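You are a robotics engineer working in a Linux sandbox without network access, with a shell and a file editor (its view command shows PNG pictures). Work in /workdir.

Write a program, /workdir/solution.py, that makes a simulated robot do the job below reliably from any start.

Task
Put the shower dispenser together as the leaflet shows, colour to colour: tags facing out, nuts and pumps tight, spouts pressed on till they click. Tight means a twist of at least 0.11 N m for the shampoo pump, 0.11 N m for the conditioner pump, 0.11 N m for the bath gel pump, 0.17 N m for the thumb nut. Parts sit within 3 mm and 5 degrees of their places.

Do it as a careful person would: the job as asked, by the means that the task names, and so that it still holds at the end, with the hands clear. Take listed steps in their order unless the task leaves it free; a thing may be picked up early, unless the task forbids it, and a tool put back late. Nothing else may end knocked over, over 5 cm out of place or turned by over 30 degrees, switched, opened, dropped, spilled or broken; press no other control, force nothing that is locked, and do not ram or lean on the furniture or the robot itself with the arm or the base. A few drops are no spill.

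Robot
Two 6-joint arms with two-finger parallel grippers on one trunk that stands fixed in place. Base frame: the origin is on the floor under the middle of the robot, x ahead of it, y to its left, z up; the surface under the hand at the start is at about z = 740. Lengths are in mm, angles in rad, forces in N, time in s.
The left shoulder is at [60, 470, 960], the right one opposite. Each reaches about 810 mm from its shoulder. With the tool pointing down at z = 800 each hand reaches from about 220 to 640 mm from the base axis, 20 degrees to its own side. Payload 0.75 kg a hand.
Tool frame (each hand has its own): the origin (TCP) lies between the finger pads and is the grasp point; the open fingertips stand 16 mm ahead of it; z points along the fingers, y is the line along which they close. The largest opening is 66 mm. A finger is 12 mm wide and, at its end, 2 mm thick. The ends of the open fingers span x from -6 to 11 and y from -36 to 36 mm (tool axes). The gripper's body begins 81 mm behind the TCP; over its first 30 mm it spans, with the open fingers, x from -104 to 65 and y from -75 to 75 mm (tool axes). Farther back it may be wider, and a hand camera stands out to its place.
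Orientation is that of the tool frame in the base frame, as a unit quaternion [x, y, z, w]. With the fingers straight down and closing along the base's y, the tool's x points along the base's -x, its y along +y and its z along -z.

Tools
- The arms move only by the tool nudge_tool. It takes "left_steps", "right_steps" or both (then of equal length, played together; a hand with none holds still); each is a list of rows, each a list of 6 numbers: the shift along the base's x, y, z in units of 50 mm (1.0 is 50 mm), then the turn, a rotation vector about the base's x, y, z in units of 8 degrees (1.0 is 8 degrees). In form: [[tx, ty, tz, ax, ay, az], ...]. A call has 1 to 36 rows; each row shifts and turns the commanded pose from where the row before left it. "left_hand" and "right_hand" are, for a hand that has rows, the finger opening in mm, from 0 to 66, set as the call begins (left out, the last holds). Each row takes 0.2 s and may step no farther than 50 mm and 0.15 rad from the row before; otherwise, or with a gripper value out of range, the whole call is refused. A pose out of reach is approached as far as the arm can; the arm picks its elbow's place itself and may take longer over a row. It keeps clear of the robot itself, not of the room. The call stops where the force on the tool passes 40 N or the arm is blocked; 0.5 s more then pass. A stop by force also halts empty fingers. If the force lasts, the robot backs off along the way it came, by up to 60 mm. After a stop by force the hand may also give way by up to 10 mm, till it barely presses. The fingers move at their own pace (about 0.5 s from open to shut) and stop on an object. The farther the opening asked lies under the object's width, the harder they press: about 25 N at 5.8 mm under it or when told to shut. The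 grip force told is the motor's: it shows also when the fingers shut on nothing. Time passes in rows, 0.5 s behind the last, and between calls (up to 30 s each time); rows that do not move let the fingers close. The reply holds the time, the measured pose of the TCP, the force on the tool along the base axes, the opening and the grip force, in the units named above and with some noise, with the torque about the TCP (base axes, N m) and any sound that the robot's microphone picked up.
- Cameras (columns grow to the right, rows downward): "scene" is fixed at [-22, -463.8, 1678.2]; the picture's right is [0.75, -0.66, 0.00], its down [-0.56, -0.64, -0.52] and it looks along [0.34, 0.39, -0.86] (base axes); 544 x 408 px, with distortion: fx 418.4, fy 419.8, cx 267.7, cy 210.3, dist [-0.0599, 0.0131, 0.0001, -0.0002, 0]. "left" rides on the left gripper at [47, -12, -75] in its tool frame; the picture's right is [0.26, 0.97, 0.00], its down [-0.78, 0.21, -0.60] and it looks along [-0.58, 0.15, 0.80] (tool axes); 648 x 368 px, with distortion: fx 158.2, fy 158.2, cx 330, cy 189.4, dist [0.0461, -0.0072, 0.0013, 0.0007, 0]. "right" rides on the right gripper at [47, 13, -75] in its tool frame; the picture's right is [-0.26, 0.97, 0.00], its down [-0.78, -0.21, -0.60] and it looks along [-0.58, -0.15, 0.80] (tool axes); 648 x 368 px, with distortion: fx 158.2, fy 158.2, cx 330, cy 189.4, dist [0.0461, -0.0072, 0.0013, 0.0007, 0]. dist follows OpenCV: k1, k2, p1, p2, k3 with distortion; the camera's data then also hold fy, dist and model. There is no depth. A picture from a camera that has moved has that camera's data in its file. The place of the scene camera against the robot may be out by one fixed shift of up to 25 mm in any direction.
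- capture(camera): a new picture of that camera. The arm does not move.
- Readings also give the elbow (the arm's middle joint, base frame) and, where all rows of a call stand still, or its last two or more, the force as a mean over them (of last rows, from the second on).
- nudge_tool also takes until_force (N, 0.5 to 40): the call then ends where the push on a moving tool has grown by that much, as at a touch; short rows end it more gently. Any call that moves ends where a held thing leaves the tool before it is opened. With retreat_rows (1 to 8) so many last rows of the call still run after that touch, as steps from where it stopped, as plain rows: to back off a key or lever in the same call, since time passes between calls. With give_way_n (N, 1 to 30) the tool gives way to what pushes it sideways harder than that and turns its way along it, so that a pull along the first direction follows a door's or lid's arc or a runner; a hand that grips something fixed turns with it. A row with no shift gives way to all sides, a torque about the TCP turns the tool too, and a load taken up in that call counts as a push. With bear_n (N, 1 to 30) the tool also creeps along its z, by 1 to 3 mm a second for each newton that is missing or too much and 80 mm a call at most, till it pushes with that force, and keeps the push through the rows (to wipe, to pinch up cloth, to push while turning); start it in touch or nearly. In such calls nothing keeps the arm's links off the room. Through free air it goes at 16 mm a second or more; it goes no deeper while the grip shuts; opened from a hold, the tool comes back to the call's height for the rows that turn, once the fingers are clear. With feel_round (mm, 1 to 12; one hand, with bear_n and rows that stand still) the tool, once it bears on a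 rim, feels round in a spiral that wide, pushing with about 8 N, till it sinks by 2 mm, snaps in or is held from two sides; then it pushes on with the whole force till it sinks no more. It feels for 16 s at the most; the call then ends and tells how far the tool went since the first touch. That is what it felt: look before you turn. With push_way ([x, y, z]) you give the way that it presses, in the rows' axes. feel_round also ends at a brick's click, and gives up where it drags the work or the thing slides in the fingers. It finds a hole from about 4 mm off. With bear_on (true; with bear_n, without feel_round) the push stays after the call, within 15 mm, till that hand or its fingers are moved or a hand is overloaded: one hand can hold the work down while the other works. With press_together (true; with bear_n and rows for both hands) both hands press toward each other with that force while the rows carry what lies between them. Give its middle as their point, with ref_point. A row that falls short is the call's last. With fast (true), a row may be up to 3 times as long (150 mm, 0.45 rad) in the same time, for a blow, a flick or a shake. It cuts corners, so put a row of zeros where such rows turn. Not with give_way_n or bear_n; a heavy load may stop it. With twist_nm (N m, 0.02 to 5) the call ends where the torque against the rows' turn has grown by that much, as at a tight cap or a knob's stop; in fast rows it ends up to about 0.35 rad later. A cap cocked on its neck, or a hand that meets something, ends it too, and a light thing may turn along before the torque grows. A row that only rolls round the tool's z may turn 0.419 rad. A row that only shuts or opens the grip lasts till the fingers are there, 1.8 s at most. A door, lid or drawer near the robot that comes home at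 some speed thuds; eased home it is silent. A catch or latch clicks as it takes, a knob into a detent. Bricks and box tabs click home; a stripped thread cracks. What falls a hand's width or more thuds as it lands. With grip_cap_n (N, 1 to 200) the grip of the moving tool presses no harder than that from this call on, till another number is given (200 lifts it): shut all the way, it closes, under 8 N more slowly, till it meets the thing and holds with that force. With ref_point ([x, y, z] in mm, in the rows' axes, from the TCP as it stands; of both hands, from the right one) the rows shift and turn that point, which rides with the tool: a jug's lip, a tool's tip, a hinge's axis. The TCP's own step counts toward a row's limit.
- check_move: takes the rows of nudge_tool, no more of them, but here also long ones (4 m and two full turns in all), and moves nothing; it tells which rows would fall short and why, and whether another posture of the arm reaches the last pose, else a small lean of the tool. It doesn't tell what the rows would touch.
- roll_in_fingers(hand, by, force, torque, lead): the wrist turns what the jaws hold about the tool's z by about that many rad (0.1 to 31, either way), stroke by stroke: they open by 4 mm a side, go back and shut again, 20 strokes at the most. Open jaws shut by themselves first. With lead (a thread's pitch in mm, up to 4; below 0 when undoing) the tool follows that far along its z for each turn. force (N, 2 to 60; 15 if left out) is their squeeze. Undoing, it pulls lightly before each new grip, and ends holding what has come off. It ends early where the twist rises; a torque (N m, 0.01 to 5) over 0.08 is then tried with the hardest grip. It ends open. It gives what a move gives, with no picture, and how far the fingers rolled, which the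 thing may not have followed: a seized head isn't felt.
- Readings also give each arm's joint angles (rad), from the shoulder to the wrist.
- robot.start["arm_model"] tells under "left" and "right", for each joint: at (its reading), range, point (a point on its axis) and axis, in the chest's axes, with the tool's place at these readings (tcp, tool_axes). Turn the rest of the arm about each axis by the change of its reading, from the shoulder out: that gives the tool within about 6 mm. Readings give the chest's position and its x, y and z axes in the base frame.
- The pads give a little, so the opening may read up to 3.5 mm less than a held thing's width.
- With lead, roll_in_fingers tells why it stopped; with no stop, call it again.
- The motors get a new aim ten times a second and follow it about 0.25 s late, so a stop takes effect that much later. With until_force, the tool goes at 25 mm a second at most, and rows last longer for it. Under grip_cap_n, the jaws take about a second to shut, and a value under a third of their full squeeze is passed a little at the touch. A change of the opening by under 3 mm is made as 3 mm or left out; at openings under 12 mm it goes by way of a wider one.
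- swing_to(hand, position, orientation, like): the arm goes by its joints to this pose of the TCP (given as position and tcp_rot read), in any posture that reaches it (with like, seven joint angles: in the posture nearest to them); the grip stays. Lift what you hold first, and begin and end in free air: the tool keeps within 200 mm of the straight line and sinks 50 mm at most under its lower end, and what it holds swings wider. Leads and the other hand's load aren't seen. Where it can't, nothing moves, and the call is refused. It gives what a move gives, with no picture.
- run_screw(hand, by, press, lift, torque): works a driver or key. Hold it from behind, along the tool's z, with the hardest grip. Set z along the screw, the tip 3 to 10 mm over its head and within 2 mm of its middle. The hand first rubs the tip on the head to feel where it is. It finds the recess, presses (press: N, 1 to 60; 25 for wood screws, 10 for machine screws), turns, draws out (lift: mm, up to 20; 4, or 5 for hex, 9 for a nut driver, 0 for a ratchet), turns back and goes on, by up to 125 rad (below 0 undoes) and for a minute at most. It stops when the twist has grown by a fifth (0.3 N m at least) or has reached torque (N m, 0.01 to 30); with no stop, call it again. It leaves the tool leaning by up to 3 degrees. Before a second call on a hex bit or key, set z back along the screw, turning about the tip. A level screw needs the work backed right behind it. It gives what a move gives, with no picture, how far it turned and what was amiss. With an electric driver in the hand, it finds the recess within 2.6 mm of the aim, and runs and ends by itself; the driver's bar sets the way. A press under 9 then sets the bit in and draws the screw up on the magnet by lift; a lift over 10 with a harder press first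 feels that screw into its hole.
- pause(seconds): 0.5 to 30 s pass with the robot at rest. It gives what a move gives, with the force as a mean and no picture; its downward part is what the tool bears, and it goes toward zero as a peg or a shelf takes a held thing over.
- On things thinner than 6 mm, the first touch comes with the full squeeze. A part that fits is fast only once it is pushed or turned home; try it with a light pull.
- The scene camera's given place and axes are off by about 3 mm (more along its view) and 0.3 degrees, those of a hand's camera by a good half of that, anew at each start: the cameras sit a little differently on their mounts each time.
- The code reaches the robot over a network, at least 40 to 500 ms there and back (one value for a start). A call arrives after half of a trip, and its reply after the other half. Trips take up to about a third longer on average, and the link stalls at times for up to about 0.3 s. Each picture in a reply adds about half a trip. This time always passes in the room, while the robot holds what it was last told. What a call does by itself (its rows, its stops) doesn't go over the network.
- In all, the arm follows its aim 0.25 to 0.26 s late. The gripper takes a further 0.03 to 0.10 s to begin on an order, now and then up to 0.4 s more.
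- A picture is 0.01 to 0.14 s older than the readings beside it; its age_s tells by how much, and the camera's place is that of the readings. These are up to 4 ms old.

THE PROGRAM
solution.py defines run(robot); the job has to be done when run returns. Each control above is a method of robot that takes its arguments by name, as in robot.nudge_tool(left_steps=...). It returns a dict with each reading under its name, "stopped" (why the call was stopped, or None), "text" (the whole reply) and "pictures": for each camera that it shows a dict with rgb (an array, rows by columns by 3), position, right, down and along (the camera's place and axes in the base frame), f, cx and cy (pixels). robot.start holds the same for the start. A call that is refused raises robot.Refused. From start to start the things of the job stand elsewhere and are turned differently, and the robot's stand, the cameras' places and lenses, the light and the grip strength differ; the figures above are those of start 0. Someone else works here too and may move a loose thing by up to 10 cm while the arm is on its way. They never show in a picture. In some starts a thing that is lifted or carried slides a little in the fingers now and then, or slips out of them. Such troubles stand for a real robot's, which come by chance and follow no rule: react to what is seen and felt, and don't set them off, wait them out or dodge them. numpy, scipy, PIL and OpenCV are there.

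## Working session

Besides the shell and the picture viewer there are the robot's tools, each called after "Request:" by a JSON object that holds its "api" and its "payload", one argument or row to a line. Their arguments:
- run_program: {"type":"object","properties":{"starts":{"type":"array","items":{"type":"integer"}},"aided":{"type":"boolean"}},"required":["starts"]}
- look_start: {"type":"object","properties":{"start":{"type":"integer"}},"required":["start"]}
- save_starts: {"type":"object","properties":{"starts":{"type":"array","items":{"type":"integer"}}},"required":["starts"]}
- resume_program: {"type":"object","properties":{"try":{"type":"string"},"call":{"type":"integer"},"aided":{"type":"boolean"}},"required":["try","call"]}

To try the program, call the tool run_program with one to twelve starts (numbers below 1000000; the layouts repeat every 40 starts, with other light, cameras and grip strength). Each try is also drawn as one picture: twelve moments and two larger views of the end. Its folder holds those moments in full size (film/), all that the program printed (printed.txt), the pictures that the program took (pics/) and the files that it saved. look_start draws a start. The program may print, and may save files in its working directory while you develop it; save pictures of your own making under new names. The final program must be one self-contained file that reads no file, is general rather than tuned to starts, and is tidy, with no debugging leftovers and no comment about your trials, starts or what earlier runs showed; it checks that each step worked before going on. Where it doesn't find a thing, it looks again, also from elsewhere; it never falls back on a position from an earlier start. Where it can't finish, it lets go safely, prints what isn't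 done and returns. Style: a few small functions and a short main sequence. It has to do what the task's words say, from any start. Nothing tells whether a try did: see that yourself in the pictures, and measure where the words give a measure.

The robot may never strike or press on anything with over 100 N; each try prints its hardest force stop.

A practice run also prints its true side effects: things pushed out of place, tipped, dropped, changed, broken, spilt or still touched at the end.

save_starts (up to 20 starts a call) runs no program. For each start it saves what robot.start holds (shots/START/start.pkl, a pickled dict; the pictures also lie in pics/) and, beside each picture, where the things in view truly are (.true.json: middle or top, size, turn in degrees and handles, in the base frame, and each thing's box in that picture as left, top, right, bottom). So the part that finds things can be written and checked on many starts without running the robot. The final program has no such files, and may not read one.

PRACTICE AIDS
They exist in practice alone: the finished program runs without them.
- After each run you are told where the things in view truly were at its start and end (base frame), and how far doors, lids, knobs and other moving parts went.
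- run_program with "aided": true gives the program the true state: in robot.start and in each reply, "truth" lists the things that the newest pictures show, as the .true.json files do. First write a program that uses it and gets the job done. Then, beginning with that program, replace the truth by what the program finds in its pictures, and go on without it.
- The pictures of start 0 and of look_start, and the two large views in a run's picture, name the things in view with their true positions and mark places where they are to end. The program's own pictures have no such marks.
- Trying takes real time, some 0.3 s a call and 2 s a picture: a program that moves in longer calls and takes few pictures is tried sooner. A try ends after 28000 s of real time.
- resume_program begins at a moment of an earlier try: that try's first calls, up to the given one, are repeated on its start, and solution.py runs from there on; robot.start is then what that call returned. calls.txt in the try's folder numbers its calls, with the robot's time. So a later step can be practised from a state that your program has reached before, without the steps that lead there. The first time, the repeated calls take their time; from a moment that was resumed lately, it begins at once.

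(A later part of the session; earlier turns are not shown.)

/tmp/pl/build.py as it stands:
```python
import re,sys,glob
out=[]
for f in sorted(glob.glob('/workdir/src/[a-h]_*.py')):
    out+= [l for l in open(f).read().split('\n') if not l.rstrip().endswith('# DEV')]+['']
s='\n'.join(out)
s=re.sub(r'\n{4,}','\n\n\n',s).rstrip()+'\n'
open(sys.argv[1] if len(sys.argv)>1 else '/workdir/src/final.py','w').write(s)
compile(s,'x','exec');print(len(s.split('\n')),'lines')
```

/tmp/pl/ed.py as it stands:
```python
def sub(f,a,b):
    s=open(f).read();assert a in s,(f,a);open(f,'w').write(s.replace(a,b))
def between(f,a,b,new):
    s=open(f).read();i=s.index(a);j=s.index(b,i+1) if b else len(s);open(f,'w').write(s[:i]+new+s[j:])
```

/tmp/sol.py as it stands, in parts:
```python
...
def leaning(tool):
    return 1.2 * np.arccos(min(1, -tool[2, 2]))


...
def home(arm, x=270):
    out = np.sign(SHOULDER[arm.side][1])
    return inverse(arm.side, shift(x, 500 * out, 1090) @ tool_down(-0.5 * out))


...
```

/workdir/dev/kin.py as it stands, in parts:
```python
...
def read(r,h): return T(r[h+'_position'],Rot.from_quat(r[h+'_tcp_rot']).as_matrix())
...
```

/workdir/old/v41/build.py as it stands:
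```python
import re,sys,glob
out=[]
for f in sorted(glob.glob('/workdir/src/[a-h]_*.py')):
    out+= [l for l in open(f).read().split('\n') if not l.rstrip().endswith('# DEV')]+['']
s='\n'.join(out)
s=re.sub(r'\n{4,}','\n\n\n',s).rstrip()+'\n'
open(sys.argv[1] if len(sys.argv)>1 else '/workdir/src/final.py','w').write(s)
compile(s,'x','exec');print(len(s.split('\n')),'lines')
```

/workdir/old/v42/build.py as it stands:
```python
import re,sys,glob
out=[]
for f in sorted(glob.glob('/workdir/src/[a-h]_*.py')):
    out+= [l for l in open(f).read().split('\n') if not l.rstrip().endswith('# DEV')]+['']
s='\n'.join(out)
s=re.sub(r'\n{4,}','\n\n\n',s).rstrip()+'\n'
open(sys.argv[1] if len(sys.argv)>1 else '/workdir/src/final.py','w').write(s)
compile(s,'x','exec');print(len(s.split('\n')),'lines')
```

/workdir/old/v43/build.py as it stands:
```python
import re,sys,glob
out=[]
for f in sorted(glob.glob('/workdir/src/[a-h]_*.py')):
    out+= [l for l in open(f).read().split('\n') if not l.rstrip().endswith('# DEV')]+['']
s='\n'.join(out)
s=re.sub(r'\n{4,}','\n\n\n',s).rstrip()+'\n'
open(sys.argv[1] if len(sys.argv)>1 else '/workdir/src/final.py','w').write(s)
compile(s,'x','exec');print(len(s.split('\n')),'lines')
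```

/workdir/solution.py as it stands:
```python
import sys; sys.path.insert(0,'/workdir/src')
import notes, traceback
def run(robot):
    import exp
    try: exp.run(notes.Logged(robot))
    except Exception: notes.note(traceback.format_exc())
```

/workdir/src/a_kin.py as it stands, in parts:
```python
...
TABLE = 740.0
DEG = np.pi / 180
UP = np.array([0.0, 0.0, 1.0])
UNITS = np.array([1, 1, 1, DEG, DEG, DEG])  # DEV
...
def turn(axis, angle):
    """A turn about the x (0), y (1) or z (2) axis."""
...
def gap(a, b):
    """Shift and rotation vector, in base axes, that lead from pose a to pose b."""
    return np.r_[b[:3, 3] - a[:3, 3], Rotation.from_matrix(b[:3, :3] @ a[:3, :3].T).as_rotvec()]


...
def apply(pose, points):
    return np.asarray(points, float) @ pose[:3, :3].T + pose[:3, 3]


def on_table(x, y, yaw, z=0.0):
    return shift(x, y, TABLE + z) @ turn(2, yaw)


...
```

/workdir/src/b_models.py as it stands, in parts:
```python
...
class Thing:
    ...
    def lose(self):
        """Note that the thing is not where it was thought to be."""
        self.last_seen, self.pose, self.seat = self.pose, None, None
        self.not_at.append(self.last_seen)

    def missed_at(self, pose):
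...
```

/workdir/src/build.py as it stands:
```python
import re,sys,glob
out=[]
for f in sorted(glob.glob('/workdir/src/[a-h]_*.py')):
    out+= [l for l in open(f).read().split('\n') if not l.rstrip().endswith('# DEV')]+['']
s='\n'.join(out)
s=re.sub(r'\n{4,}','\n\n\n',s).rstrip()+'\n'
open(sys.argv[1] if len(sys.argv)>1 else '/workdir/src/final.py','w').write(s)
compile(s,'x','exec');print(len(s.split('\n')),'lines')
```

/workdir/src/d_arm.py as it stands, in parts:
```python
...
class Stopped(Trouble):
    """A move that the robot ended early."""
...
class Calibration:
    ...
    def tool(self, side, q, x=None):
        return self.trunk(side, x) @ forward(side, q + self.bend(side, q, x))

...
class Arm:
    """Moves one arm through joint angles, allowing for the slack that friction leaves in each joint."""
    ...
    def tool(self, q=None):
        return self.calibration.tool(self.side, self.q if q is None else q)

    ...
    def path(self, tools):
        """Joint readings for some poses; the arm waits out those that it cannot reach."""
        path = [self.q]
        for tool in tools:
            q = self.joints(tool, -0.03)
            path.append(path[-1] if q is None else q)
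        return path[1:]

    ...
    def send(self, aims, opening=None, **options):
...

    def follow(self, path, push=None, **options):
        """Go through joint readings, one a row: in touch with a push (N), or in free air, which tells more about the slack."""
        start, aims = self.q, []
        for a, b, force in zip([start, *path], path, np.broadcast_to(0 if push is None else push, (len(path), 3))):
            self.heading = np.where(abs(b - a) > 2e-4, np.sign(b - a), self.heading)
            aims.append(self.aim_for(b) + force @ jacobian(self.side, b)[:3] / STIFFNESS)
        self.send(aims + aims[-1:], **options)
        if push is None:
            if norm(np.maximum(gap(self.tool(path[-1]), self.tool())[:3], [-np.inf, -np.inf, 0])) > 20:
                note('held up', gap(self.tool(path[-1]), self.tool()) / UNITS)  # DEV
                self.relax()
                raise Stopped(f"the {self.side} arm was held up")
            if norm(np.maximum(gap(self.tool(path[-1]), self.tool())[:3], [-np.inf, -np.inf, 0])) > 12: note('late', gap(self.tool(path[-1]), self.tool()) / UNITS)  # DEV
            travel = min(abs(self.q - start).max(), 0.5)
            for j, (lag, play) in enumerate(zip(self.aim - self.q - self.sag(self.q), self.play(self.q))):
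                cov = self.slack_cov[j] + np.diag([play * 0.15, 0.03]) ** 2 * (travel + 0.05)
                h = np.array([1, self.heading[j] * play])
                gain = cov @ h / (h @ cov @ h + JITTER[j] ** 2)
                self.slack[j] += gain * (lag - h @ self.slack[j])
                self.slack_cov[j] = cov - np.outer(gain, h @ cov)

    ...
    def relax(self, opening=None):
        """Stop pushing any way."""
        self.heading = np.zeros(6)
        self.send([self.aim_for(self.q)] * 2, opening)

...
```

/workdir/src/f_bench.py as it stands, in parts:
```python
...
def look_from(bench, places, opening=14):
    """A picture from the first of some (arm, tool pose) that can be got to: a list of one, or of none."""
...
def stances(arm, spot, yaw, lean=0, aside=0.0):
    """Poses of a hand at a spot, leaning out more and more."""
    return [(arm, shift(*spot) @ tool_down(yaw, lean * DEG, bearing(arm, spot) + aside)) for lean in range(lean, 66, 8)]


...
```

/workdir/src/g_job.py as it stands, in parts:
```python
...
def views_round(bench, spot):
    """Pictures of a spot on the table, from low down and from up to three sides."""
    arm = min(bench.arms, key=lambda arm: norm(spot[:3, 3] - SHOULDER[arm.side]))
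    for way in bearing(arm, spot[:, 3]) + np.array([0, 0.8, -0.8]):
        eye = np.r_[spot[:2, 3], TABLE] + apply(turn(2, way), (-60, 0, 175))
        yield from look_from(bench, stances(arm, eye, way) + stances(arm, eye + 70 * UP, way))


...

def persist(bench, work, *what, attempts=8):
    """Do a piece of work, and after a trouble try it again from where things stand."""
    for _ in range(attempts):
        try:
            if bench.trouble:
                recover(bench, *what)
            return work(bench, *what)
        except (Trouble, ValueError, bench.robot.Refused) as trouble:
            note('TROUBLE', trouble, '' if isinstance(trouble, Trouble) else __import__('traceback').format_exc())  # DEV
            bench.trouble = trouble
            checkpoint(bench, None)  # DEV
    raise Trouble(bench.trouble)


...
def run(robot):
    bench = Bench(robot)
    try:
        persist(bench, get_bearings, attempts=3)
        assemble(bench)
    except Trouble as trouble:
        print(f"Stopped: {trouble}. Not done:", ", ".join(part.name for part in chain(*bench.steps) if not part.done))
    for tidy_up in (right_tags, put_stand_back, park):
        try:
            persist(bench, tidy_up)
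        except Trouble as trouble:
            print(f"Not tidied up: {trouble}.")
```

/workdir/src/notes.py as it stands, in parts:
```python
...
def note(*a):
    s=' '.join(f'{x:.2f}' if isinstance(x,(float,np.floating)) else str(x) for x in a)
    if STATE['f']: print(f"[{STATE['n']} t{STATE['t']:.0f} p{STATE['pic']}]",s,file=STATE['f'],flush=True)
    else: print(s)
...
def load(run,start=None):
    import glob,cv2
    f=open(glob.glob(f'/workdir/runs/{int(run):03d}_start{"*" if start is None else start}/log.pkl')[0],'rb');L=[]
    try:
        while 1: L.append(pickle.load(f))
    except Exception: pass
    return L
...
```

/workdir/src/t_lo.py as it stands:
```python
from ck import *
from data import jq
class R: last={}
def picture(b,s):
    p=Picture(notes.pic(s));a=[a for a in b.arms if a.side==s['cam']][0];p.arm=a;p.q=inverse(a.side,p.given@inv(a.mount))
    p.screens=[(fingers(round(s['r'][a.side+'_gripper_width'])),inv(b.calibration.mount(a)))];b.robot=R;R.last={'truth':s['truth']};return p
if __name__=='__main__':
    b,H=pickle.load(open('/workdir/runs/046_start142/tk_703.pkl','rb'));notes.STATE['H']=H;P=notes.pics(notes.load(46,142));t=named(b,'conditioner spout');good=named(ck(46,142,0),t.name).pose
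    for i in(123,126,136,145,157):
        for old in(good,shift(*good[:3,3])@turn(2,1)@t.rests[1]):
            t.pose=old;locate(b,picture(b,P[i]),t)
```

View /workdir/view/a.png

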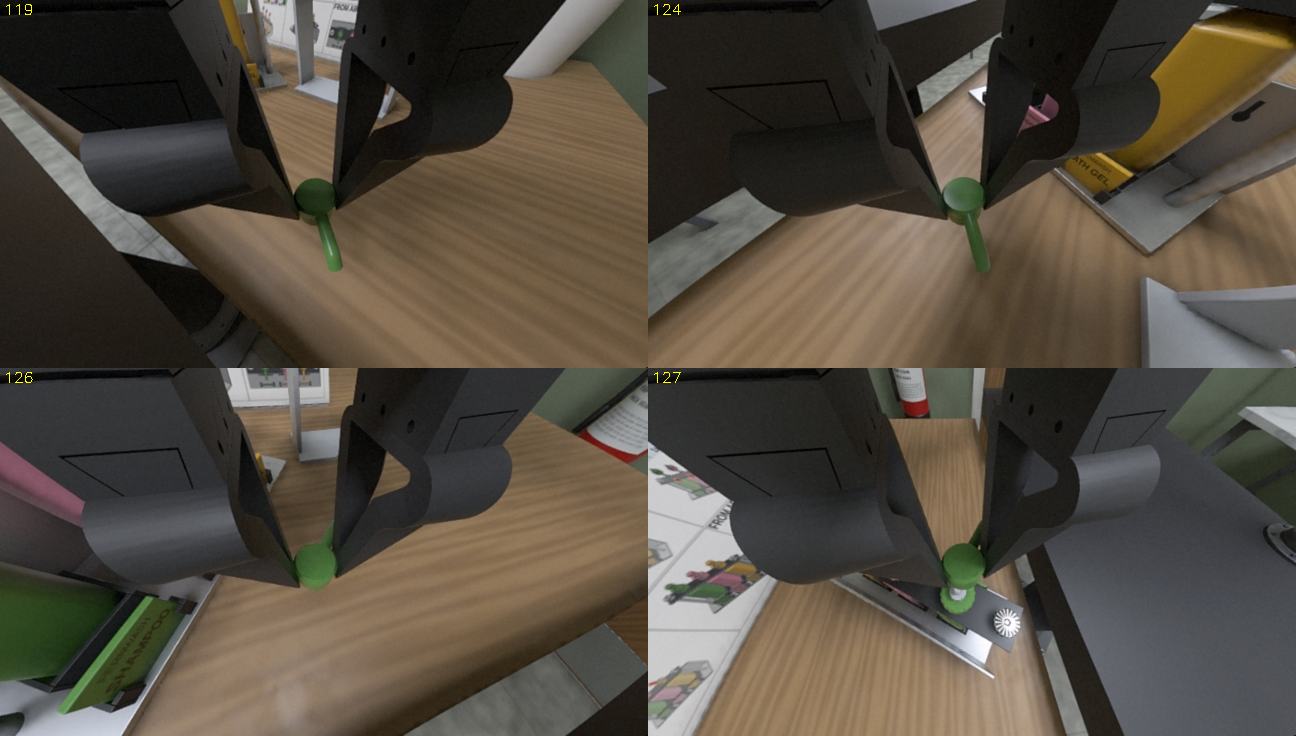

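```bash
cd /workdir/src; cat > e.py <<'E'
from ed import *
between('d_arm.py','            if norm(np.maximum(gap(self.tool(path[-1])','            travel = min(','''            if self.short_of(path[-1]) > 12:
                self.send([self.aim] * 2)
                note('late', gap(self.tool(path[-1]), self.tool()) / UNITS)  # DEV
            if self.short_of(path[-1]) > 20:
                self.relax()
                raise Stopped(f"the {self.side} arm was held up")
''')
sub('d_arm.py','''    def follow(self, path''','''    def short_of(self, q):
        """How far the tool stands beside or above where it would be at some joint readings."""
        x, y, z = gap(self.tool(q), self.tool())[:3]
        return norm([x, y, max(z, 0)])

    def follow(self, path''')
sub('b_models.py','''        self.last_seen, self.pose, self.seat = self.pose, None, None
        self.not_at.append(self.last_seen)
''','''        if self.pose is not None:
            self.not_at.append(self.pose)
            self.last_seen, self.pose, self.seat = self.pose, None, None
''')
sub('g_job.py','''        eye = np.r_[spot[:2, 3], TABLE] + apply(turn(2, way), (-60, 0, 175))
        yield from look_from(bench, stances(arm, eye, way) + stances(arm, eye + 70 * UP, way))
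''','''        eyes = apply(on_table(*spot[:2, 3], way), [(-115, 0, 175), (-60, 0, 175), (-90, 0, 245), (-40, 0, 245)])
        yield from look_from(bench, [place for eye in eyes for place in stances(arm, eye, way)])
''')
sub('g_job.py','attempts=8','attempts=10')
sub('g_job.py','get_bearings, attempts=3','get_bearings, attempts=4')
E
python3 e.py; export OMP_NUM_THREADS=1; cat dry.py | head -30; cat > t_vr.py <<'E'
from t_lo import *
import g_job,f_bench,time
b,H=pickle.load(open('/workdir/runs/058_start240/tk_699.pkl','rb'))
for a in b.arms: a.held=None;a.q=home(a)
def tr(bench,arm,q,o=None): arm.q=q;tr.at=arm.tool()
f_bench.travel=tr;Arm.look=lambda s:tr.at
for x,y in product((190,300,550,680),(-400,-150,0,150)):
    t=time.time();print(x,y,[(int(norm(T[:2,3]-(x,y))),int(T[2,3]-740),int(leaning(T)/1.2/DEG)) for T in views_round(b,on_table(x,y,0))],round(time.time()-t,1))
E
python3 t_vr.py
```

```text
# dry.py layouts: runs the job's logic with the hands' work faked
from fake import *
import g_job,f_bench,time,traceback
out=[]
import re
EDGE={int(d.split('start')[-1].split('/')[0])%40:float(m) for d in sorted(glob.glob('/workdir/runs/0[45]*/notes.txt')) for m in re.findall(r'\] edge (\S+)',open(d).read())[:1]}
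def follow(s,path,push=None,opening=None,**k):
    s.q=path[-1]
    if opening: s.opening=opening
Arm.follow=follow;Arm.look=lambda s:None;Arm.hold=lambda s,t,i=None:s.__dict__.update(held=t,in_hand=i)
for n in('locate','read_tag','check_seat','check_holder','checkpoint'): setattr(g_job,n,lambda *a:None)
g_job.look_at=lambda *a:[]
def nm(p): return p.name[0]+type(p).__name__[:2]
def pick_up(b,t,h): a=h.arm;a.q=above(h);a.opening=h.width-1.5;a.hold(t,inv(h.grip));t.pose=None;out.append(f' {nm(t)}{a.side[0].upper()}{"t"*(h.width==4)}{h.cost:.0f}')
def put_in(b,a,g):
    p=a.held;travel(b,a,a.joints(shift(*way_up(p,g,inv(a.in_hand),p.ledges))@g@inv(a.in_hand)));l=leaning(g@inv(a.in_hand))/1.2/DEG;p.seat=inv(b.calibration.holder())@g;a.hold(None)
    if l>25 and not isinstance(p,Pump): out.append(f'/{l:.0f}')
    elif out[-1][0]==' ' and out[-1][5:].isdigit() and int(out[-1][5:])<6: out.pop()
def put_down(b,a,s):
    p=a.held;travel(b,a,a.joints(shift(*way_up(p,s,inv(a.in_hand)))@shift(z=-SET_DOWN)@s@inv(a.in_hand)));p.pose=shift(z=-SET_DOWN)@s;a.hold(None);out.append('>')
def screw_tight(b,p):
    w=best_stroke(b.room(p),b.arms,p,b.calibration.holder()@p.place);p.seat=p.place
    if not w[0]: raise OutOfReach('turn')
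    l=leaning(w[2])/1.2/DEG
    if l>13: out.append(f' [{nm(p)}{l:.0f}:{w[3]-w[4]:.1f}]')
def drag(b,t,h,way):
    travel(b,h.arm,above(h),min(66,h.width+WIDE));h.arm.q=h.arm.joints(shift(*h.way)@way[-1]@h.grip);t.pose=way[-1];g=six_of(way[-1])/UNITS;out.append(f' {t.name.upper()[:4]}({g[0]:.0f},{g[1]:.0f},{g[5]:.0f})')
    if t is b.holder: b.calibration.loosen_holder(0,t.pose)
def install(b,p):
    try:
190 -400 [(90, 244, 0), (89, 244, 0), (89, 244, 0)] 0.3
190 -150 [(114, 175, 0), (114, 175, 0), (114, 175, 0)] 0.3
190 0 [(115, 174, 0), (115, 174, 0), (115, 174, 0)] 0.3
190 150 [(115, 174, 0), (115, 174, 0), (115, 174, 0)] 0.3
300 -400 [(114, 174, 0), (114, 175, 0), (114, 175, 0)] 0.2
300 -150 [(114, 175, 0), (114, 175, 0), (114, 175, 0)] 0.2
300 0 [(115, 174, 0), (115, 174, 0), (115, 174, 0)] 0.2
300 150 [(115, 174, 0), (115, 174, 0), (115, 174, 0)] 0.2
550 -400 [(114, 175, 0), (114, 175, 0), (114, 175, 0)] 0.2
550 -150 [(114, 175, 0), (114, 175, 0), (114, 175, 0)] 0.2
550 0 [(115, 174, 0), (115, 174, 7), (115, 174, 7)] 0.2
550 150 [(115, 174, 0), (115, 174, 0), (115, 174, 0)] 0.2
680 -400 [(114, 175, 0), (114, 175, 0), (114, 175, 0)] 0.2
680 -150 [(114, 175, 8), (114, 175, 16), (114, 175, 16)] 0.2
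680 0 [(115, 174, 23), (115, 174, 39), (115, 174, 39)] 0.2
680 150 [(115, 174, 7), (115, 174, 15), (115, 174, 15)] 0.2
```

```bash
cd /workdir/src; python3 build.py /workdir/solution.py; mkdir -p ../old/v59; cp [a-h]_*.py ../old/v59/; cp ../solution.py ../old/solution_v59.py; cat > chk.py <<'E'
import symtable,builtins,sys,re
sys.path.insert(0,'/workdir');import solution
s=open('/workdir/solution.py').read()
def walk(t):
    for x in t.get_symbols():
        if x.is_global() and x.is_referenced() and not hasattr(solution,x.get_name()) and not hasattr(builtins,x.get_name()): print('undefined',t.get_name(),x.get_name())
    for c in t.get_children(): walk(c)
walk(symtable.symtable(s,'s','exec'));print(re.findall(r'.*(?:note\(|DEV|open\(|pickle|truth|compare\(|print\().*',s))
E
python3 chk.py; rm -rf ../__pycache__
```

```text
2446 lines
undefined top self
undefined top pose
['        print(f"Stopped: {trouble}. Not done:", ", ".join(part.name for part in chain(*bench.steps) if not part.done))', '            print(f"Not tidied up: {trouble}.")']
```

Request:
{"api": "run_program", "payload": {
  "starts": [282,283,284,286,303,306,317,311,319,292,295,298],
  "aided": false
}}

```text
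start 282: the program ran to its end; ended at 1566 s after 788 calls; force stops 0; side effects: none; picture: runs/059_start282/film.png
truly, at the start (base frame, mm): dispenser holder middle [382.0, 5.0, 809.0], turned -101.0 degrees; shampoo refill middle [597.0, 69.0, 809.0], turned -163.0 degrees; shampoo tag middle [347.0, 398.0, 762.0], turned -78.0 degrees; conditioner refill middle [463.0, 492.0, 809.0], turned 117.0 degrees; conditioner tag middle [380.0, 245.0, 762.0], turned -78.0 degrees; bath gel refill middle [527.0, 330.0, 809.0], turned 145.0 degrees; bath gel tag middle [364.0, 322.0, 762.0], turned -78.0 degrees; lock plate middle [236.0, 309.0, 755.0], turned -89.0 degrees; shampoo pump middle [574.0, -332.0, 751.0], turned 14.0 degrees; shampoo spout middle [287.0, -232.0, 750.0], turned 1.0 degrees; conditioner pump middle [476.0, -370.0, 751.0], turned -100.0 degrees; conditioner spout middle [400.0, -319.0, 750.0], turned -42.0 degrees; bath gel pump middle [554.0, -136.0, 751.0], turned 71.0 degrees; bath gel spout middle [513.0, -55.0, 750.0], turned -74.0 degrees; thumb nut middle [240.0, -5.0, 746.0], turned 88.0 degrees; thumb nut middle [397.0, -253.0, 746.0], turned -177.0 degrees
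truly, at the end (base frame, mm): dispenser holder middle [387.0, 4.0, 809.0], turned -104.0 degrees; shampoo refill middle [410.0, 75.0, 817.0], turned 166.0 degrees; shampoo tag middle [360.0, 87.0, 765.0], turned -104.0 degrees; conditioner refill middle [391.0, 3.0, 817.0], turned 168.0 degrees; conditioner tag middle [342.0, 14.0, 765.0], turned -104.0 degrees; bath gel refill middle [374.0, -70.0, 817.0], turned 165.0 degrees; bath gel tag middle [324.0, -58.0, 765.0], turned -104.0 degrees; lock plate middle [392.0, 2.0, 864.0], turned -104.0 degrees; shampoo pump middle [410.0, 75.0, 835.0], turned 96.0 degrees; shampoo spout middle [398.0, 79.0, 908.0], turned -106.0 degrees; conditioner pump middle [391.0, 3.0, 835.0], turned 79.0 degrees; conditioner spout middle [379.0, 6.0, 908.0], turned -106.0 degrees; bath gel pump middle [374.0, -70.0, 835.0], turned 94.0 degrees; bath gel spout middle [361.0, -68.0, 908.0], turned -103.0 degrees; thumb nut middle [361.0, -122.0, 873.0], turned -26.0 degrees; thumb nut middle [422.0, 127.0, 873.0], turned -94.0 degrees

start 283: the program ran to its end; ended at 1428 s after 757 calls; force stops 5, the hardest at 40 N; side effects: none; picture: runs/059_start283/film.png
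truly, at the start (base frame, mm): dispenser holder middle [392.0, -30.0, 809.0], turned -88.0 degrees; shampoo refill middle [534.0, 307.0, 809.0], turned -105.0 degrees; shampoo tag middle [416.0, 359.0, 762.0], turned -112.0 degrees; conditioner refill middle [553.0, -21.0, 809.0], turned 81.0 degrees; conditioner tag middle [358.0, 215.0, 762.0], turned -112.0 degrees; bath gel refill middle [528.0, 154.0, 809.0], turned 64.0 degrees; bath gel tag middle [387.0, 287.0, 762.0], turned -112.0 degrees; lock plate middle [276.0, 266.0, 755.0], turned -85.0 degrees; shampoo pump middle [554.0, -160.0, 751.0], turned -162.0 degrees; shampoo spout middle [314.0, -464.0, 750.0], turned -21.0 degrees; conditioner pump middle [320.0, -212.0, 754.0], turned -38.0 degrees; conditioner spout middle [601.0, -341.0, 750.0], turned -151.0 degrees; bath gel pump middle [399.0, -525.0, 751.0], turned 158.0 degrees; bath gel spout middle [494.0, -493.0, 750.0], turned 67.0 degrees; thumb nut middle [284.0, 42.0, 746.0], turned -151.0 degrees; thumb nut middle [381.0, -224.0, 746.0], turned -113.0 degrees
truly, at the end (base frame, mm): dispenser holder middle [392.0, -30.0, 809.0], turned -88.0 degrees; shampoo refill middle [393.0, 45.0, 817.0], turned -178.0 degrees; shampoo tag middle [343.0, 44.0, 765.0], turned -88.0 degrees; conditioner refill middle [397.0, -31.0, 817.0], turned 92.0 degrees; conditioner tag middle [345.0, -31.0, 765.0], turned -88.0 degrees; bath gel refill middle [400.0, -106.0, 817.0], turned 92.0 degrees; bath gel tag middle [347.0, -107.0, 765.0], turned -88.0 degrees; lock plate middle [195.0, 275.0, 743.0], turned -110.0 degrees; shampoo pump middle [554.0, -160.0, 751.0], turned -162.0 degrees; shampoo spout middle [314.0, -464.0, 750.0], turned -21.0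 degrees; conditioner pump middle [369.0, -314.0, 751.0], turned -45.0 degrees; conditioner spout middle [601.0, -341.0, 750.0], turned -151.0 degrees; bath gel pump middle [399.0, -525.0, 751.0], turned 158.0 degrees; bath gel spout middle [494.0, -493.0, 750.0], turned 67.0 degrees; thumb nut middle [284.0, 42.0, 746.0], turned -151.0 degrees; thumb nut middle [381.0, -224.0, 746.0], turned -113.0 degrees
Stopped: the lock plate is not to be seen. Not done: lock plate, thumb nut, thumb nut, shampoo pump, conditioner pump, bath gel pump, shampoo spout, conditioner spout, bath gel spout

start 284: the program ran to its end; ended at 1406 s after 779 calls; force stops 0; side effects: none; picture: runs/059_start284/film.png
truly, at the start (base frame, mm): dispenser holder middle [432.0, 88.0, 809.0], turned -91.0 degrees; shampoo refill middle [621.0, 317.0, 809.0], turned -97.0 degrees; shampoo tag middle [457.0, 495.0, 762.0], turned -104.0 degrees; conditioner refill middle [314.0, 86.0, 809.0], turned 107.0 degrees; conditioner tag middle [418.0, 344.0, 762.0], turned -104.0 degrees; bath gel refill middle [529.0, 469.0, 809.0], turned -180.0 degrees; bath gel tag middle [437.0, 419.0, 762.0], turned -104.0 degrees; lock plate middle [326.0, 403.0, 755.0], turned -90.0 degrees; shampoo pump middle [634.0, 112.0, 751.0], turned -61.0 degrees; shampoo spout middle [415.0, -359.0, 750.0], turned -119.0 degrees; conditioner pump middle [554.0, -25.0, 751.0], turned 173.0 degrees; conditioner spout middle [340.0, -339.0, 750.0], turned 137.0 degrees; bath gel pump middle [349.0, -232.0, 760.0], turned -98.0 degrees; bath gel spout middle [403.0, -254.0, 750.0], turned 25.0 degrees; thumb nut middle [434.0, -139.0, 746.0], turned -93.0 degrees; thumb nut middle [351.0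, -95.0, 746.0], turned 170.0 degrees
truly, at the end (base frame, mm): dispenser holder middle [433.0, 87.0, 809.0], turned -91.0 degrees; shampoo refill middle [440.0, 162.0, 817.0], turned 177.0 degrees; shampoo tag middle [389.0, 163.0, 765.0], turned -91.0 degrees; conditioner refill middle [438.0, 87.0, 817.0], turned 90.0 degrees; conditioner tag middle [387.0, 88.0, 765.0], turned -91.0 degrees; bath gel refill middle [436.0, 12.0, 817.0], turned -93.0 degrees; bath gel tag middle [386.0, 13.0, 765.0], turned -91.0 degrees; lock plate middle [439.0, 87.0, 864.0], turned -91.0 degrees; shampoo pump middle [440.0, 162.0, 835.0], turned 79.0 degrees; shampoo spout middle [427.0, 162.0, 908.0], turned -90.0 degrees; conditioner pump middle [438.0, 87.0, 835.0], turned 94.0 degrees; conditioner spout middle [425.0, 87.0, 908.0], turned -89.0 degrees; bath gel pump middle [436.0, 12.0, 835.0], turned 99.0 degrees; bath gel spout middle [423.0, 13.0, 908.0], turned -92.0 degrees; thumb nut middle [435.0, -41.0, 873.0], turned -118.0 degrees; thumb nut middle [441.0, 215.0, 873.0], turned 1.0 degrees

start 286: the program ran to its end; ended at 1689 s after 848 calls; force stops 0; side effects: none; picture: runs/059_start286/film.png
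truly, at the start (base frame, mm): dispenser holder middle [489.0, -42.0, 809.0], turned -82.0 degrees; shampoo refill middle [544.0, 252.0, 809.0], turned 44.0 degrees; shampoo tag middle [439.0, 319.0, 762.0], turned -97.0 degrees; conditioner refill middle [582.0, 372.0, 809.0], turned 53.0 degrees; conditioner tag middle [418.0, 164.0, 762.0], turned -97.0 degrees; bath gel refill middle [462.0, 468.0, 809.0], turned -77.0 degrees; bath gel tag middle [429.0, 241.0, 762.0], turned -97.0 degrees; lock plate middle [347.0, 250.0, 755.0], turned -88.0 degrees; shampoo pump middle [614.0, -318.0, 751.0], turned -37.0 degrees; shampoo spout middle [383.0, -452.0, 750.0], turned 57.0 degrees; conditioner pump middle [280.0, -107.0, 749.0], turned 83.0 degrees; conditioner spout middle [297.0, -305.0, 750.0], turned 13.0 degrees; bath gel pump middle [355.0, -314.0, 751.0], turned 44.0 degrees; thumb nut middle [363.0, -248.0, 746.0], turned -57.0 degrees; thumb nut middle [699.0, -221.0, 746.0], turned -105.0 degrees; plate rest middle [347.0, 250.0, 746.0], turned -88.0 degrees
truly, at the end (base frame, mm): dispenser holder middle [392.0, -50.0, 809.0], turned -119.0 degrees; shampoo refill middle [433.0, 13.0, 817.0], turned 61.0 degrees; shampoo tag middle [388.0, 38.0, 765.0], turned -119.0 degrees; conditioner refill middle [397.0, -53.0, 817.0], turned -29.0 degrees; conditioner tag middle [352.0, -28.0, 765.0], turned -120.0 degrees; bath gel refill middle [360.0, -118.0, 817.0], turned 150.0 degrees; bath gel tag middle [315.0, -93.0, 765.0], turned -119.0 degrees; lock plate middle [397.0, -52.0, 864.0], turned 61.0 degrees; shampoo pump middle [433.0, 13.0, 835.0], turned 3.0 degrees; shampoo spout middle [422.0, 20.0, 908.0], turned -119.0 degrees; conditioner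 pump middle [397.0, -53.0, 835.0], turned 49.0 degrees; conditioner spout middle [387.0, -44.0, 908.0], turned -129.0 degrees; bath gel pump middle [360.0, -118.0, 835.0], turned -111.0 degrees; bath gel spout middle [349.0, -112.0, 908.0], turned -120.0 degrees; thumb nut middle [458.0, 59.0, 873.0], turned -145.0 degrees; thumb nut middle [334.0, -165.0, 873.0], turned -11.0 degrees

start 303: the program ran to its end; ended at 2778 s after 1429 calls; force stops 0; side effects: none; picture: runs/059_start303/film.png
truly, at the start (base frame, mm): dispenser holder middle [252.0, -36.0, 809.0], turned -91.0 degrees; shampoo refill middle [422.0, 258.0, 809.0], turned -173.0 degrees; shampoo tag middle [352.0, 408.0, 762.0], turned -95.0 degrees; conditioner refill middle [473.0, 35.0, 809.0], turned -159.0 degrees; conditioner tag middle [337.0, 253.0, 762.0], turned -95.0 degrees; bath gel refill middle [610.0, 430.0, 809.0], turned -153.0 degrees; bath gel tag middle [344.0, 331.0, 762.0], turned -95.0 degrees; lock plate middle [231.0, 334.0, 755.0], turned -110.0 degrees; shampoo pump middle [451.0, 110.0, 751.0], turned -62.0 degrees; shampoo spout middle [510.0, -51.0, 750.0], turned 149.0 degrees; conditioner pump middle [544.0, 32.0, 751.0], turned -2.0 degrees; conditioner spout middle [244.0, -283.0, 750.0], turned 37.0 degrees; bath gel pump middle [471.0, -331.0, 755.0], turned 118.0 degrees; bath gel spout middle [394.0, -174.0, 750.0], turned -96.0 degrees; thumb nut middle [236.0, -346.0, 746.0], turned -171.0 degrees; thumb nut middle [372.0, 6.0, 746.0], turned 37.0 degrees
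truly, at the end (base frame, mm): dispenser holder middle [327.0, 39.0, 809.0], turned -90.0 degrees; shampoo refill middle [331.0, 114.0, 817.0], turned 90.0 degrees; shampoo tag middle [280.0, 114.0, 765.0], turned -90.0 degrees; conditioner refill middle [333.0, 39.0, 817.0], turned -180.0 degrees; conditioner tag middle [280.0, 38.0, 765.0], turned -90.0 degrees; bath gel refill middle [333.0, -36.0, 817.0], turned 90.0 degrees; bath gel tag middle [281.0, -37.0, 765.0], turned -90.0 degrees; lock plate middle [332.0, 38.0, 864.0], turned -90.0 degrees; shampoo pump middle [331.0, 114.0, 835.0], turned 2.0 degrees; shampoo spout middle [318.0, 114.0, 908.0], turned -91.0 degrees; conditioner pump middle [333.0, 39.0, 835.0], turned -161.0 degrees; conditioner spout middle [320.0, 38.0, 908.0], turned -90.0 degrees; bath gel pump middle [333.0, -36.0, 835.0], turned 47.0 degrees; bath gel spout middle [320.0, -36.0, 908.0], turned -89.0 degrees; thumb nut middle [332.0, -89.0, 873.0], turned -138.0 degrees; thumb nut middle [332.0, 167.0, 873.0], turned 155.0 degrees

start 306: the program ran to its end; ended at 2304 s after 1050 calls; force stops 0; side effects: none; picture: runs/059_start306/film.png
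truly, at the start (base frame, mm): dispenser holder middle [514.0, 80.0, 809.0], turned -4.0 degrees; shampoo refill middle [549.0, 412.0, 809.0], turned 1.0 degrees; shampoo tag middle [453.0, 358.0, 762.0], turned -90.0 degrees; conditioner refill middle [534.0, 254.0, 809.0], turned 35.0 degrees; conditioner tag middle [453.0, 202.0, 762.0], turned -90.0 degrees; bath gel refill middle [655.0, 228.0, 809.0], turned -89.0 degrees; bath gel tag middle [453.0, 280.0, 762.0], turned -90.0 degrees; lock plate middle [307.0, 229.0, 755.0], turned -91.0 degrees; shampoo pump middle [459.0, -339.0, 755.0], turned 122.0 degrees; shampoo spout middle [552.0, -473.0, 750.0], turned -131.0 degrees; conditioner pump middle [296.0, -332.0, 751.0], turned 44.0 degrees; conditioner spout middle [416.0, -167.0, 750.0], turned -46.0 degrees; bath gel pump middle [300.0, -151.0, 751.0], turned 39.0 degrees; bath gel spout middle [504.0, -146.0, 750.0], turned 164.0 degrees; thumb nut middle [522.0, -51.0, 746.0], turned -147.0 degrees; thumb nut middle [457.0, -21.0, 746.0], turned -59.0 degrees
truly, at the end (base frame, mm): dispenser holder middle [499.0, 101.0, 809.0], turned 6.0 degrees; shampoo refill middle [424.0, 98.0, 817.0], turned 5.0 degrees; shampoo tag middle [430.0, 47.0, 765.0], turned 6.0 degrees; conditioner refill middle [499.0, 105.0, 817.0], turned -86.0 degrees; conditioner tag middle [504.0, 54.0, 765.0], turned 6.0 degrees; bath gel refill middle [574.0, 113.0, 817.0], turned -85.0 degrees; bath gel tag middle [578.0, 63.0, 765.0], turned 6.0 degrees; lock plate middle [499.0, 105.0, 864.0], turned -174.0 degrees; shampoo pump middle [424.0, 98.0, 835.0], turned -168.0 degrees; shampoo spout middle [425.0, 85.0, 908.0], turned 6.0 degrees; conditioner pump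 middle [499.0, 105.0, 835.0], turned 170.0 degrees; conditioner spout middle [501.0, 93.0, 908.0], turned 8.0 degrees; bath gel pump middle [574.0, 113.0, 835.0], turned 6.0 degrees; bath gel spout middle [575.0, 100.0, 908.0], turned 7.0 degrees; thumb nut middle [626.0, 118.0, 873.0], turned -137.0 degrees; thumb nut middle [372.0, 93.0, 873.0], turned -84.0 degrees

start 317: the program ran to its end; ended at 1504 s after 763 calls; force stops 0; side effects: none; picture: runs/059_start317/film.png
truly, at the start (base frame, mm): dispenser holder middle [441.0, -33.0, 809.0], turned -93.0 degrees; shampoo refill middle [586.0, -9.0, 809.0], turned -35.0 degrees; shampoo tag middle [518.0, 389.0, 762.0], turned -120.0 degrees; conditioner refill middle [576.0, 124.0, 809.0], turned 40.0 degrees; conditioner tag middle [440.0, 254.0, 762.0], turned -120.0 degrees; bath gel refill middle [651.0, 449.0, 809.0], turned 52.0 degrees; bath gel tag middle [479.0, 322.0, 762.0], turned -120.0 degrees; lock plate middle [305.0, 222.0, 755.0], turned -92.0 degrees; shampoo pump middle [542.0, -452.0, 753.0], turned 173.0 degrees; shampoo spout middle [389.0, -252.0, 750.0], turned -116.0 degrees; conditioner pump middle [606.0, -140.0, 751.0], turned -144.0 degrees; conditioner spout middle [317.0, -33.0, 750.0], turned 170.0 degrees; bath gel pump middle [617.0, -351.0, 751.0], turned 7.0 degrees; bath gel spout middle [443.0, -377.0, 750.0], turned 71.0 degrees; thumb nut middle [336.0, -406.0, 746.0], turned -128.0 degrees; thumb nut middle [317.0, -342.0, 746.0], turned 135.0 degrees
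truly, at the end (base frame, mm): dispenser holder middle [424.0, 56.0, 809.0], turned -90.0 degrees; shampoo refill middle [429.0, 130.0, 817.0], turned -1.0 degrees; shampoo tag middle [377.0, 131.0, 765.0], turned -90.0 degrees; conditioner refill middle [429.0, 55.0, 817.0], turned -2.0 degrees; conditioner tag middle [377.0, 55.0, 765.0], turned -90.0 degrees; bath gel refill middle [429.0, -19.0, 817.0], turned -2.0 degrees; bath gel tag middle [378.0, -19.0, 765.0], turned -90.0 degrees; lock plate middle [429.0, 55.0, 864.0], turned -90.0 degrees; shampoo pump middle [429.0, 130.0, 835.0], turned 8.0 degrees; shampoo spout middle [416.0, 130.0, 908.0], turned -89.0 degrees; conditioner pump middle [429.0, 55.0, 835.0], turned 125.0 degrees; conditioner spout middle [416.0, 55.0, 908.0], turned -89.0 degrees; bath gel pump middle [429.0, -19.0, 835.0], turned 83.0 degrees; bath gel spout middle [416.0, -19.0, 908.0], turned -91.0 degrees; thumb nut middle [429.0, -72.0, 873.0], turned 152.0 degrees; thumb nut middle [429.0, 184.0, 873.0], turned 15.0 degrees

start 311: the program ran to its end; ended at 1863 s after 995 calls; force stops 0; side effects: none; picture: runs/059_start311/film.png
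truly, at the start (base frame, mm): dispenser holder middle [482.0, -2.0, 809.0], turned 7.0 degrees; shampoo refill middle [798.0, 384.0, 809.0], turned 52.0 degrees; shampoo tag middle [483.0, 350.0, 762.0], turned -89.0 degrees; conditioner refill middle [598.0, 142.0, 809.0], turned -53.0 degrees; conditioner tag middle [486.0, 194.0, 762.0], turned -89.0 degrees; bath gel refill middle [593.0, 291.0, 809.0], turned -159.0 degrees; bath gel tag middle [485.0, 272.0, 762.0], turned -89.0 degrees; lock plate middle [378.0, 320.0, 755.0], turned -81.0 degrees; shampoo pump middle [449.0, -403.0, 751.0], turned -129.0 degrees; shampoo spout middle [500.0, -172.0, 750.0], turned -123.0 degrees; conditioner pump middle [698.0, -251.0, 753.0], turned 140.0 degrees; conditioner spout middle [416.0, -293.0, 750.0], turned -86.0 degrees; bath gel pump middle [433.0, -102.0, 751.0], turned 87.0 degrees; bath gel spout middle [385.0, 141.0, 750.0], turned 107.0 degrees; thumb nut middle [383.0, -182.0, 746.0], turned 10.0 degrees; thumb nut middle [494.0, -281.0, 746.0], turned 149.0 degrees
truly, at the end (base frame, mm): dispenser holder middle [474.0, 95.0, 809.0], turned 9.0 degrees; shampoo refill middle [399.0, 88.0, 817.0], turned -171.0 degrees; shampoo tag middle [406.0, 39.0, 765.0], turned 9.0 degrees; conditioner refill middle [473.0, 100.0, 817.0], turned -173.0 degrees; conditioner tag middle [481.0, 50.0, 765.0], turned 8.0 degrees; bath gel refill middle [547.0, 111.0, 817.0], turned -172.0 degrees; bath gel tag middle [555.0, 61.0, 765.0], turned 9.0 degrees; lock plate middle [474.0, 99.0, 864.0], turned 9.0 degrees; shampoo pump middle [399.0, 88.0, 835.0], turned -171.0 degrees; shampoo spout middle [401.0, 76.0, 908.0], turned 9.0 degrees; conditioner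 pump middle [473.0, 100.0, 835.0], turned 4.0 degrees; conditioner spout middle [475.0, 87.0, 908.0], turned 9.0 degrees; bath gel pump middle [547.0, 111.0, 835.0], turned 154.0 degrees; bath gel spout middle [549.0, 99.0, 908.0], turned 8.0 degrees; thumb nut middle [346.0, 81.0, 873.0], turned 165.0 degrees; thumb nut middle [599.0, 119.0, 873.0], turned 21.0 degrees

start 319: the program ran to its end; ended at 1465 s after 780 calls; force stops 0; side effects: none; picture: runs/059_start319/film.png
truly, at the start (base frame, mm): dispenser holder middle [361.0, -29.0, 809.0], turned -90.0 degrees; shampoo refill middle [280.0, 519.0, 809.0], turned -80.0 degrees; shampoo tag middle [348.0, 366.0, 762.0], turned -88.0 degrees; conditioner refill middle [545.0, 66.0, 809.0], turned 177.0 degrees; conditioner tag middle [354.0, 210.0, 762.0], turned -88.0 degrees; bath gel refill middle [473.0, 434.0, 809.0], turned -151.0 degrees; bath gel tag middle [351.0, 288.0, 762.0], turned -88.0 degrees; lock plate middle [269.0, 316.0, 755.0], turned -98.0 degrees; shampoo pump middle [630.0, -273.0, 753.0], turned 117.0 degrees; shampoo spout middle [548.0, -25.0, 750.0], turned 141.0 degrees; conditioner pump middle [400.0, -411.0, 751.0], turned -91.0 degrees; conditioner spout middle [462.0, -203.0, 750.0], turned -57.0 degrees; bath gel pump middle [267.0, -360.0, 751.0], turned -139.0 degrees; bath gel spout middle [255.0, 7.0, 750.0], turned -165.0 degrees; thumb nut middle [232.0, -184.0, 746.0], turned -95.0 degrees; thumb nut middle [480.0, -72.0, 746.0], turned -58.0 degrees
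truly, at the end (base frame, mm): dispenser holder middle [359.0, -27.0, 809.0], turned -89.0 degrees; shampoo refill middle [362.0, 48.0, 817.0], turned -180.0 degrees; shampoo tag middle [311.0, 46.0, 765.0], turned -89.0 degrees; conditioner refill middle [364.0, -27.0, 817.0], turned 179.0 degrees; conditioner tag middle [313.0, -29.0, 765.0], turned -88.0 degrees; bath gel refill middle [366.0, -102.0, 817.0], turned -90.0 degrees; bath gel tag middle [314.0, -103.0, 765.0], turned -88.0 degrees; lock plate middle [364.0, -27.0, 864.0], turned 91.0 degrees; shampoo pump middle [362.0, 48.0, 835.0], turned 88.0 degrees; shampoo spout middle [349.0, 48.0, 908.0], turned -90.0 degrees; conditioner pump middle [364.0, -27.0, 835.0], turned 93.0 degrees; conditioner spout middle [351.0, -27.0, 908.0], turned -89.0 degrees; bath gel pump middle [366.0, -102.0, 835.0], turned 81.0 degrees; bath gel spout middle [353.0, -102.0, 908.0], turned -89.0 degrees; thumb nut middle [361.0, 101.0, 873.0], turned -173.0 degrees; thumb nut middle [367.0, -155.0, 873.0], turned 7.0 degrees

start 292: the program ran to its end; ended at 1604 s after 847 calls; force stops 0; side effects: none; picture: runs/059_start292/film.png
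truly, at the start (base frame, mm): dispenser holder middle [444.0, 8.0, 809.0], turned 9.0 degrees; shampoo refill middle [546.0, 313.0, 809.0], turned -132.0 degrees; shampoo tag middle [378.0, 388.0, 762.0], turned -90.0 degrees; conditioner refill middle [515.0, 221.0, 809.0], turned -172.0 degrees; conditioner tag middle [378.0, 232.0, 762.0], turned -90.0 degrees; bath gel refill middle [463.0, 430.0, 809.0], turned -54.0 degrees; bath gel tag middle [378.0, 310.0, 762.0], turned -90.0 degrees; lock plate middle [273.0, 270.0, 755.0], turned -90.0 degrees; shampoo pump middle [243.0, -403.0, 751.0], turned 148.0 degrees; shampoo spout middle [584.0, -325.0, 750.0], turned 18.0 degrees; conditioner pump middle [263.0, -214.0, 751.0], turned 111.0 degrees; conditioner spout middle [293.0, -147.0, 750.0], turned -146.0 degrees; bath gel pump middle [570.0, -106.0, 751.0], turned -68.0 degrees; bath gel spout middle [412.0, -293.0, 750.0], turned -18.0 degrees; thumb nut middle [360.0, -441.0, 746.0], turned -30.0 degrees; pump stand middle [488.0, -300.0, 800.0], turned -90.0 degrees
truly, at the end (base frame, mm): dispenser holder middle [426.0, 59.0, 809.0], turned 29.0 degrees; shampoo refill middle [358.0, 27.0, 817.0], turned -62.0 degrees; shampoo tag middle [383.0, -17.0, 765.0], turned 29.0 degrees; conditioner refill middle [424.0, 63.0, 817.0], turned -153.0 degrees; conditioner tag middle [449.0, 20.0, 765.0], turned 29.0 degrees; bath gel refill middle [489.0, 100.0, 817.0], turned 119.0 degrees; bath gel tag middle [514.0, 56.0, 765.0], turned 29.0 degrees; lock plate middle [423.0, 62.0, 864.0], turned -151.0 degrees; shampoo pump middle [358.0, 27.0, 835.0], turned -147.0 degrees; shampoo spout middle [364.0, 16.0, 908.0], turned 27.0 degrees; conditioner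 pump middle [424.0, 63.0, 835.0], turned 179.0 degrees; conditioner spout middle [430.0, 52.0, 908.0], turned 30.0 degrees; bath gel pump middle [489.0, 100.0, 835.0], turned 180.0 degrees; bath gel spout middle [495.0, 89.0, 908.0], turned 29.0 degrees; thumb nut middle [312.0, 1.0, 873.0], turned -36.0 degrees; thumb nut middle [536.0, 125.0, 873.0], turned -158.0 degrees

start 295: the program ran to its end; ended at 1470 s after 770 calls; force stops 0; side effects: none; picture: runs/059_start295/film.png
truly, at the start (base frame, mm): dispenser holder middle [403.0, 133.0, 809.0], turned -89.0 degrees; shampoo refill middle [531.0, 224.0, 809.0], turned -52.0 degrees; shampoo tag middle [391.0, 538.0, 762.0], turned -78.0 degrees; conditioner refill middle [528.0, 486.0, 809.0], turned -178.0 degrees; conditioner tag middle [424.0, 385.0, 762.0], turned -78.0 degrees; bath gel refill middle [607.0, 506.0, 809.0], turned 39.0 degrees; bath gel tag middle [408.0, 461.0, 762.0], turned -78.0 degrees; lock plate middle [269.0, 316.0, 755.0], turned -86.0 degrees; shampoo pump middle [452.0, -274.0, 753.0], turned -10.0 degrees; shampoo spout middle [287.0, -304.0, 750.0], turned 58.0 degrees; conditioner pump middle [458.0, -123.0, 753.0], turned -119.0 degrees; conditioner spout middle [323.0, -122.0, 750.0], turned 170.0 degrees; bath gel pump middle [565.0, 45.0, 751.0], turned -10.0 degrees; bath gel spout middle [258.0, -77.0, 750.0], turned -13.0 degrees; thumb nut middle [571.0, -219.0, 746.0], turned -80.0 degrees; thumb nut middle [495.0, 7.0, 746.0], turned 75.0 degrees
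truly, at the end (base frame, mm): dispenser holder middle [427.0, 183.0, 809.0], turned -88.0 degrees; shampoo refill middle [429.0, 258.0, 817.0], turned -89.0 degrees; shampoo tag middle [378.0, 256.0, 765.0], turned -88.0 degrees; conditioner refill middle [432.0, 183.0, 817.0], turned 90.0 degrees; conditioner tag middle [381.0, 181.0, 765.0], turned -88.0 degrees; bath gel refill middle [435.0, 108.0, 817.0], turned -88.0 degrees; bath gel tag middle [385.0, 106.0, 765.0], turned -88.0 degrees; lock plate middle [432.0, 183.0, 864.0], turned -88.0 degrees; shampoo pump middle [429.0, 258.0, 835.0], turned 96.0 degrees; shampoo spout middle [416.0, 257.0, 908.0], turned -87.0 degrees; conditioner pump middle [432.0, 183.0, 835.0], turned 95.0 degrees; conditioner spout middle [419.0, 183.0, 908.0], turned -88.0 degrees; bath gel pump middle [435.0, 108.0, 835.0], turned 158.0 degrees; bath gel spout middle [422.0, 107.0, 908.0], turned -86.0 degrees; thumb nut middle [427.0, 311.0, 873.0], turned 123.0 degrees; thumb nut middle [437.0, 55.0, 873.0], turned 59.0 degrees

start 298: the program ran to its end; ended at 1566 s after 892 calls; force stops 0; side effects: none; picture: runs/059_start298/film.png
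truly, at the start (base frame, mm): dispenser holder middle [467.0, 97.0, 809.0], turned -81.0 degrees; shampoo refill middle [510.0, 404.0, 809.0], turned 139.0 degrees; shampoo tag middle [304.0, 519.0, 762.0], turned -89.0 degrees; conditioner refill middle [336.0, 249.0, 809.0], turned 91.0 degrees; conditioner tag middle [305.0, 363.0, 762.0], turned -89.0 degrees; bath gel refill middle [423.0, 459.0, 809.0], turned 49.0 degrees; bath gel tag middle [304.0, 441.0, 762.0], turned -89.0 degrees; lock plate middle [212.0, 308.0, 755.0], turned -93.0 degrees; shampoo pump middle [361.0, -325.0, 751.0], turned 104.0 degrees; shampoo spout middle [348.0, -107.0, 750.0], turned -154.0 degrees; conditioner pump middle [426.0, -165.0, 751.0], turned 166.0 degrees; conditioner spout middle [203.0, -192.0, 750.0], turned -117.0 degrees; bath gel pump middle [248.0, -2.0, 751.0], turned -174.0 degrees; bath gel spout middle [318.0, 54.0, 750.0], turned 11.0 degrees; thumb nut middle [288.0, 186.0, 746.0], turned -153.0 degrees; thumb nut middle [252.0, 81.0, 746.0], turned 153.0 degrees
truly, at the end (base frame, mm): dispenser holder middle [431.0, 233.0, 809.0], turned -73.0 degrees; shampoo refill middle [414.0, 306.0, 817.0], turned 106.0 degrees; shampoo tag middle [366.0, 291.0, 765.0], turned -73.0 degrees; conditioner refill middle [436.0, 234.0, 817.0], turned 16.0 degrees; conditioner tag middle [387.0, 219.0, 765.0], turned -74.0 degrees; bath gel refill middle [457.0, 163.0, 817.0], turned 17.0 degrees; bath gel tag middle [408.0, 148.0, 765.0], turned -73.0 degrees; lock plate middle [435.0, 234.0, 864.0], turned -73.0 degrees; shampoo pump middle [414.0, 306.0, 835.0], turned 105.0 degrees; shampoo spout middle [402.0, 303.0, 908.0], turned -74.0 degrees; conditioner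 pump middle [436.0, 234.0, 835.0], turned 101.0 degrees; conditioner spout middle [424.0, 230.0, 908.0], turned -71.0 degrees; bath gel pump middle [457.0, 163.0, 835.0], turned 93.0 degrees; bath gel spout middle [445.0, 160.0, 908.0], turned -74.0 degrees; thumb nut middle [472.0, 112.0, 873.0], turned 105.0 degrees; thumb nut middle [399.0, 357.0, 873.0], turned 86.0 degrees
```

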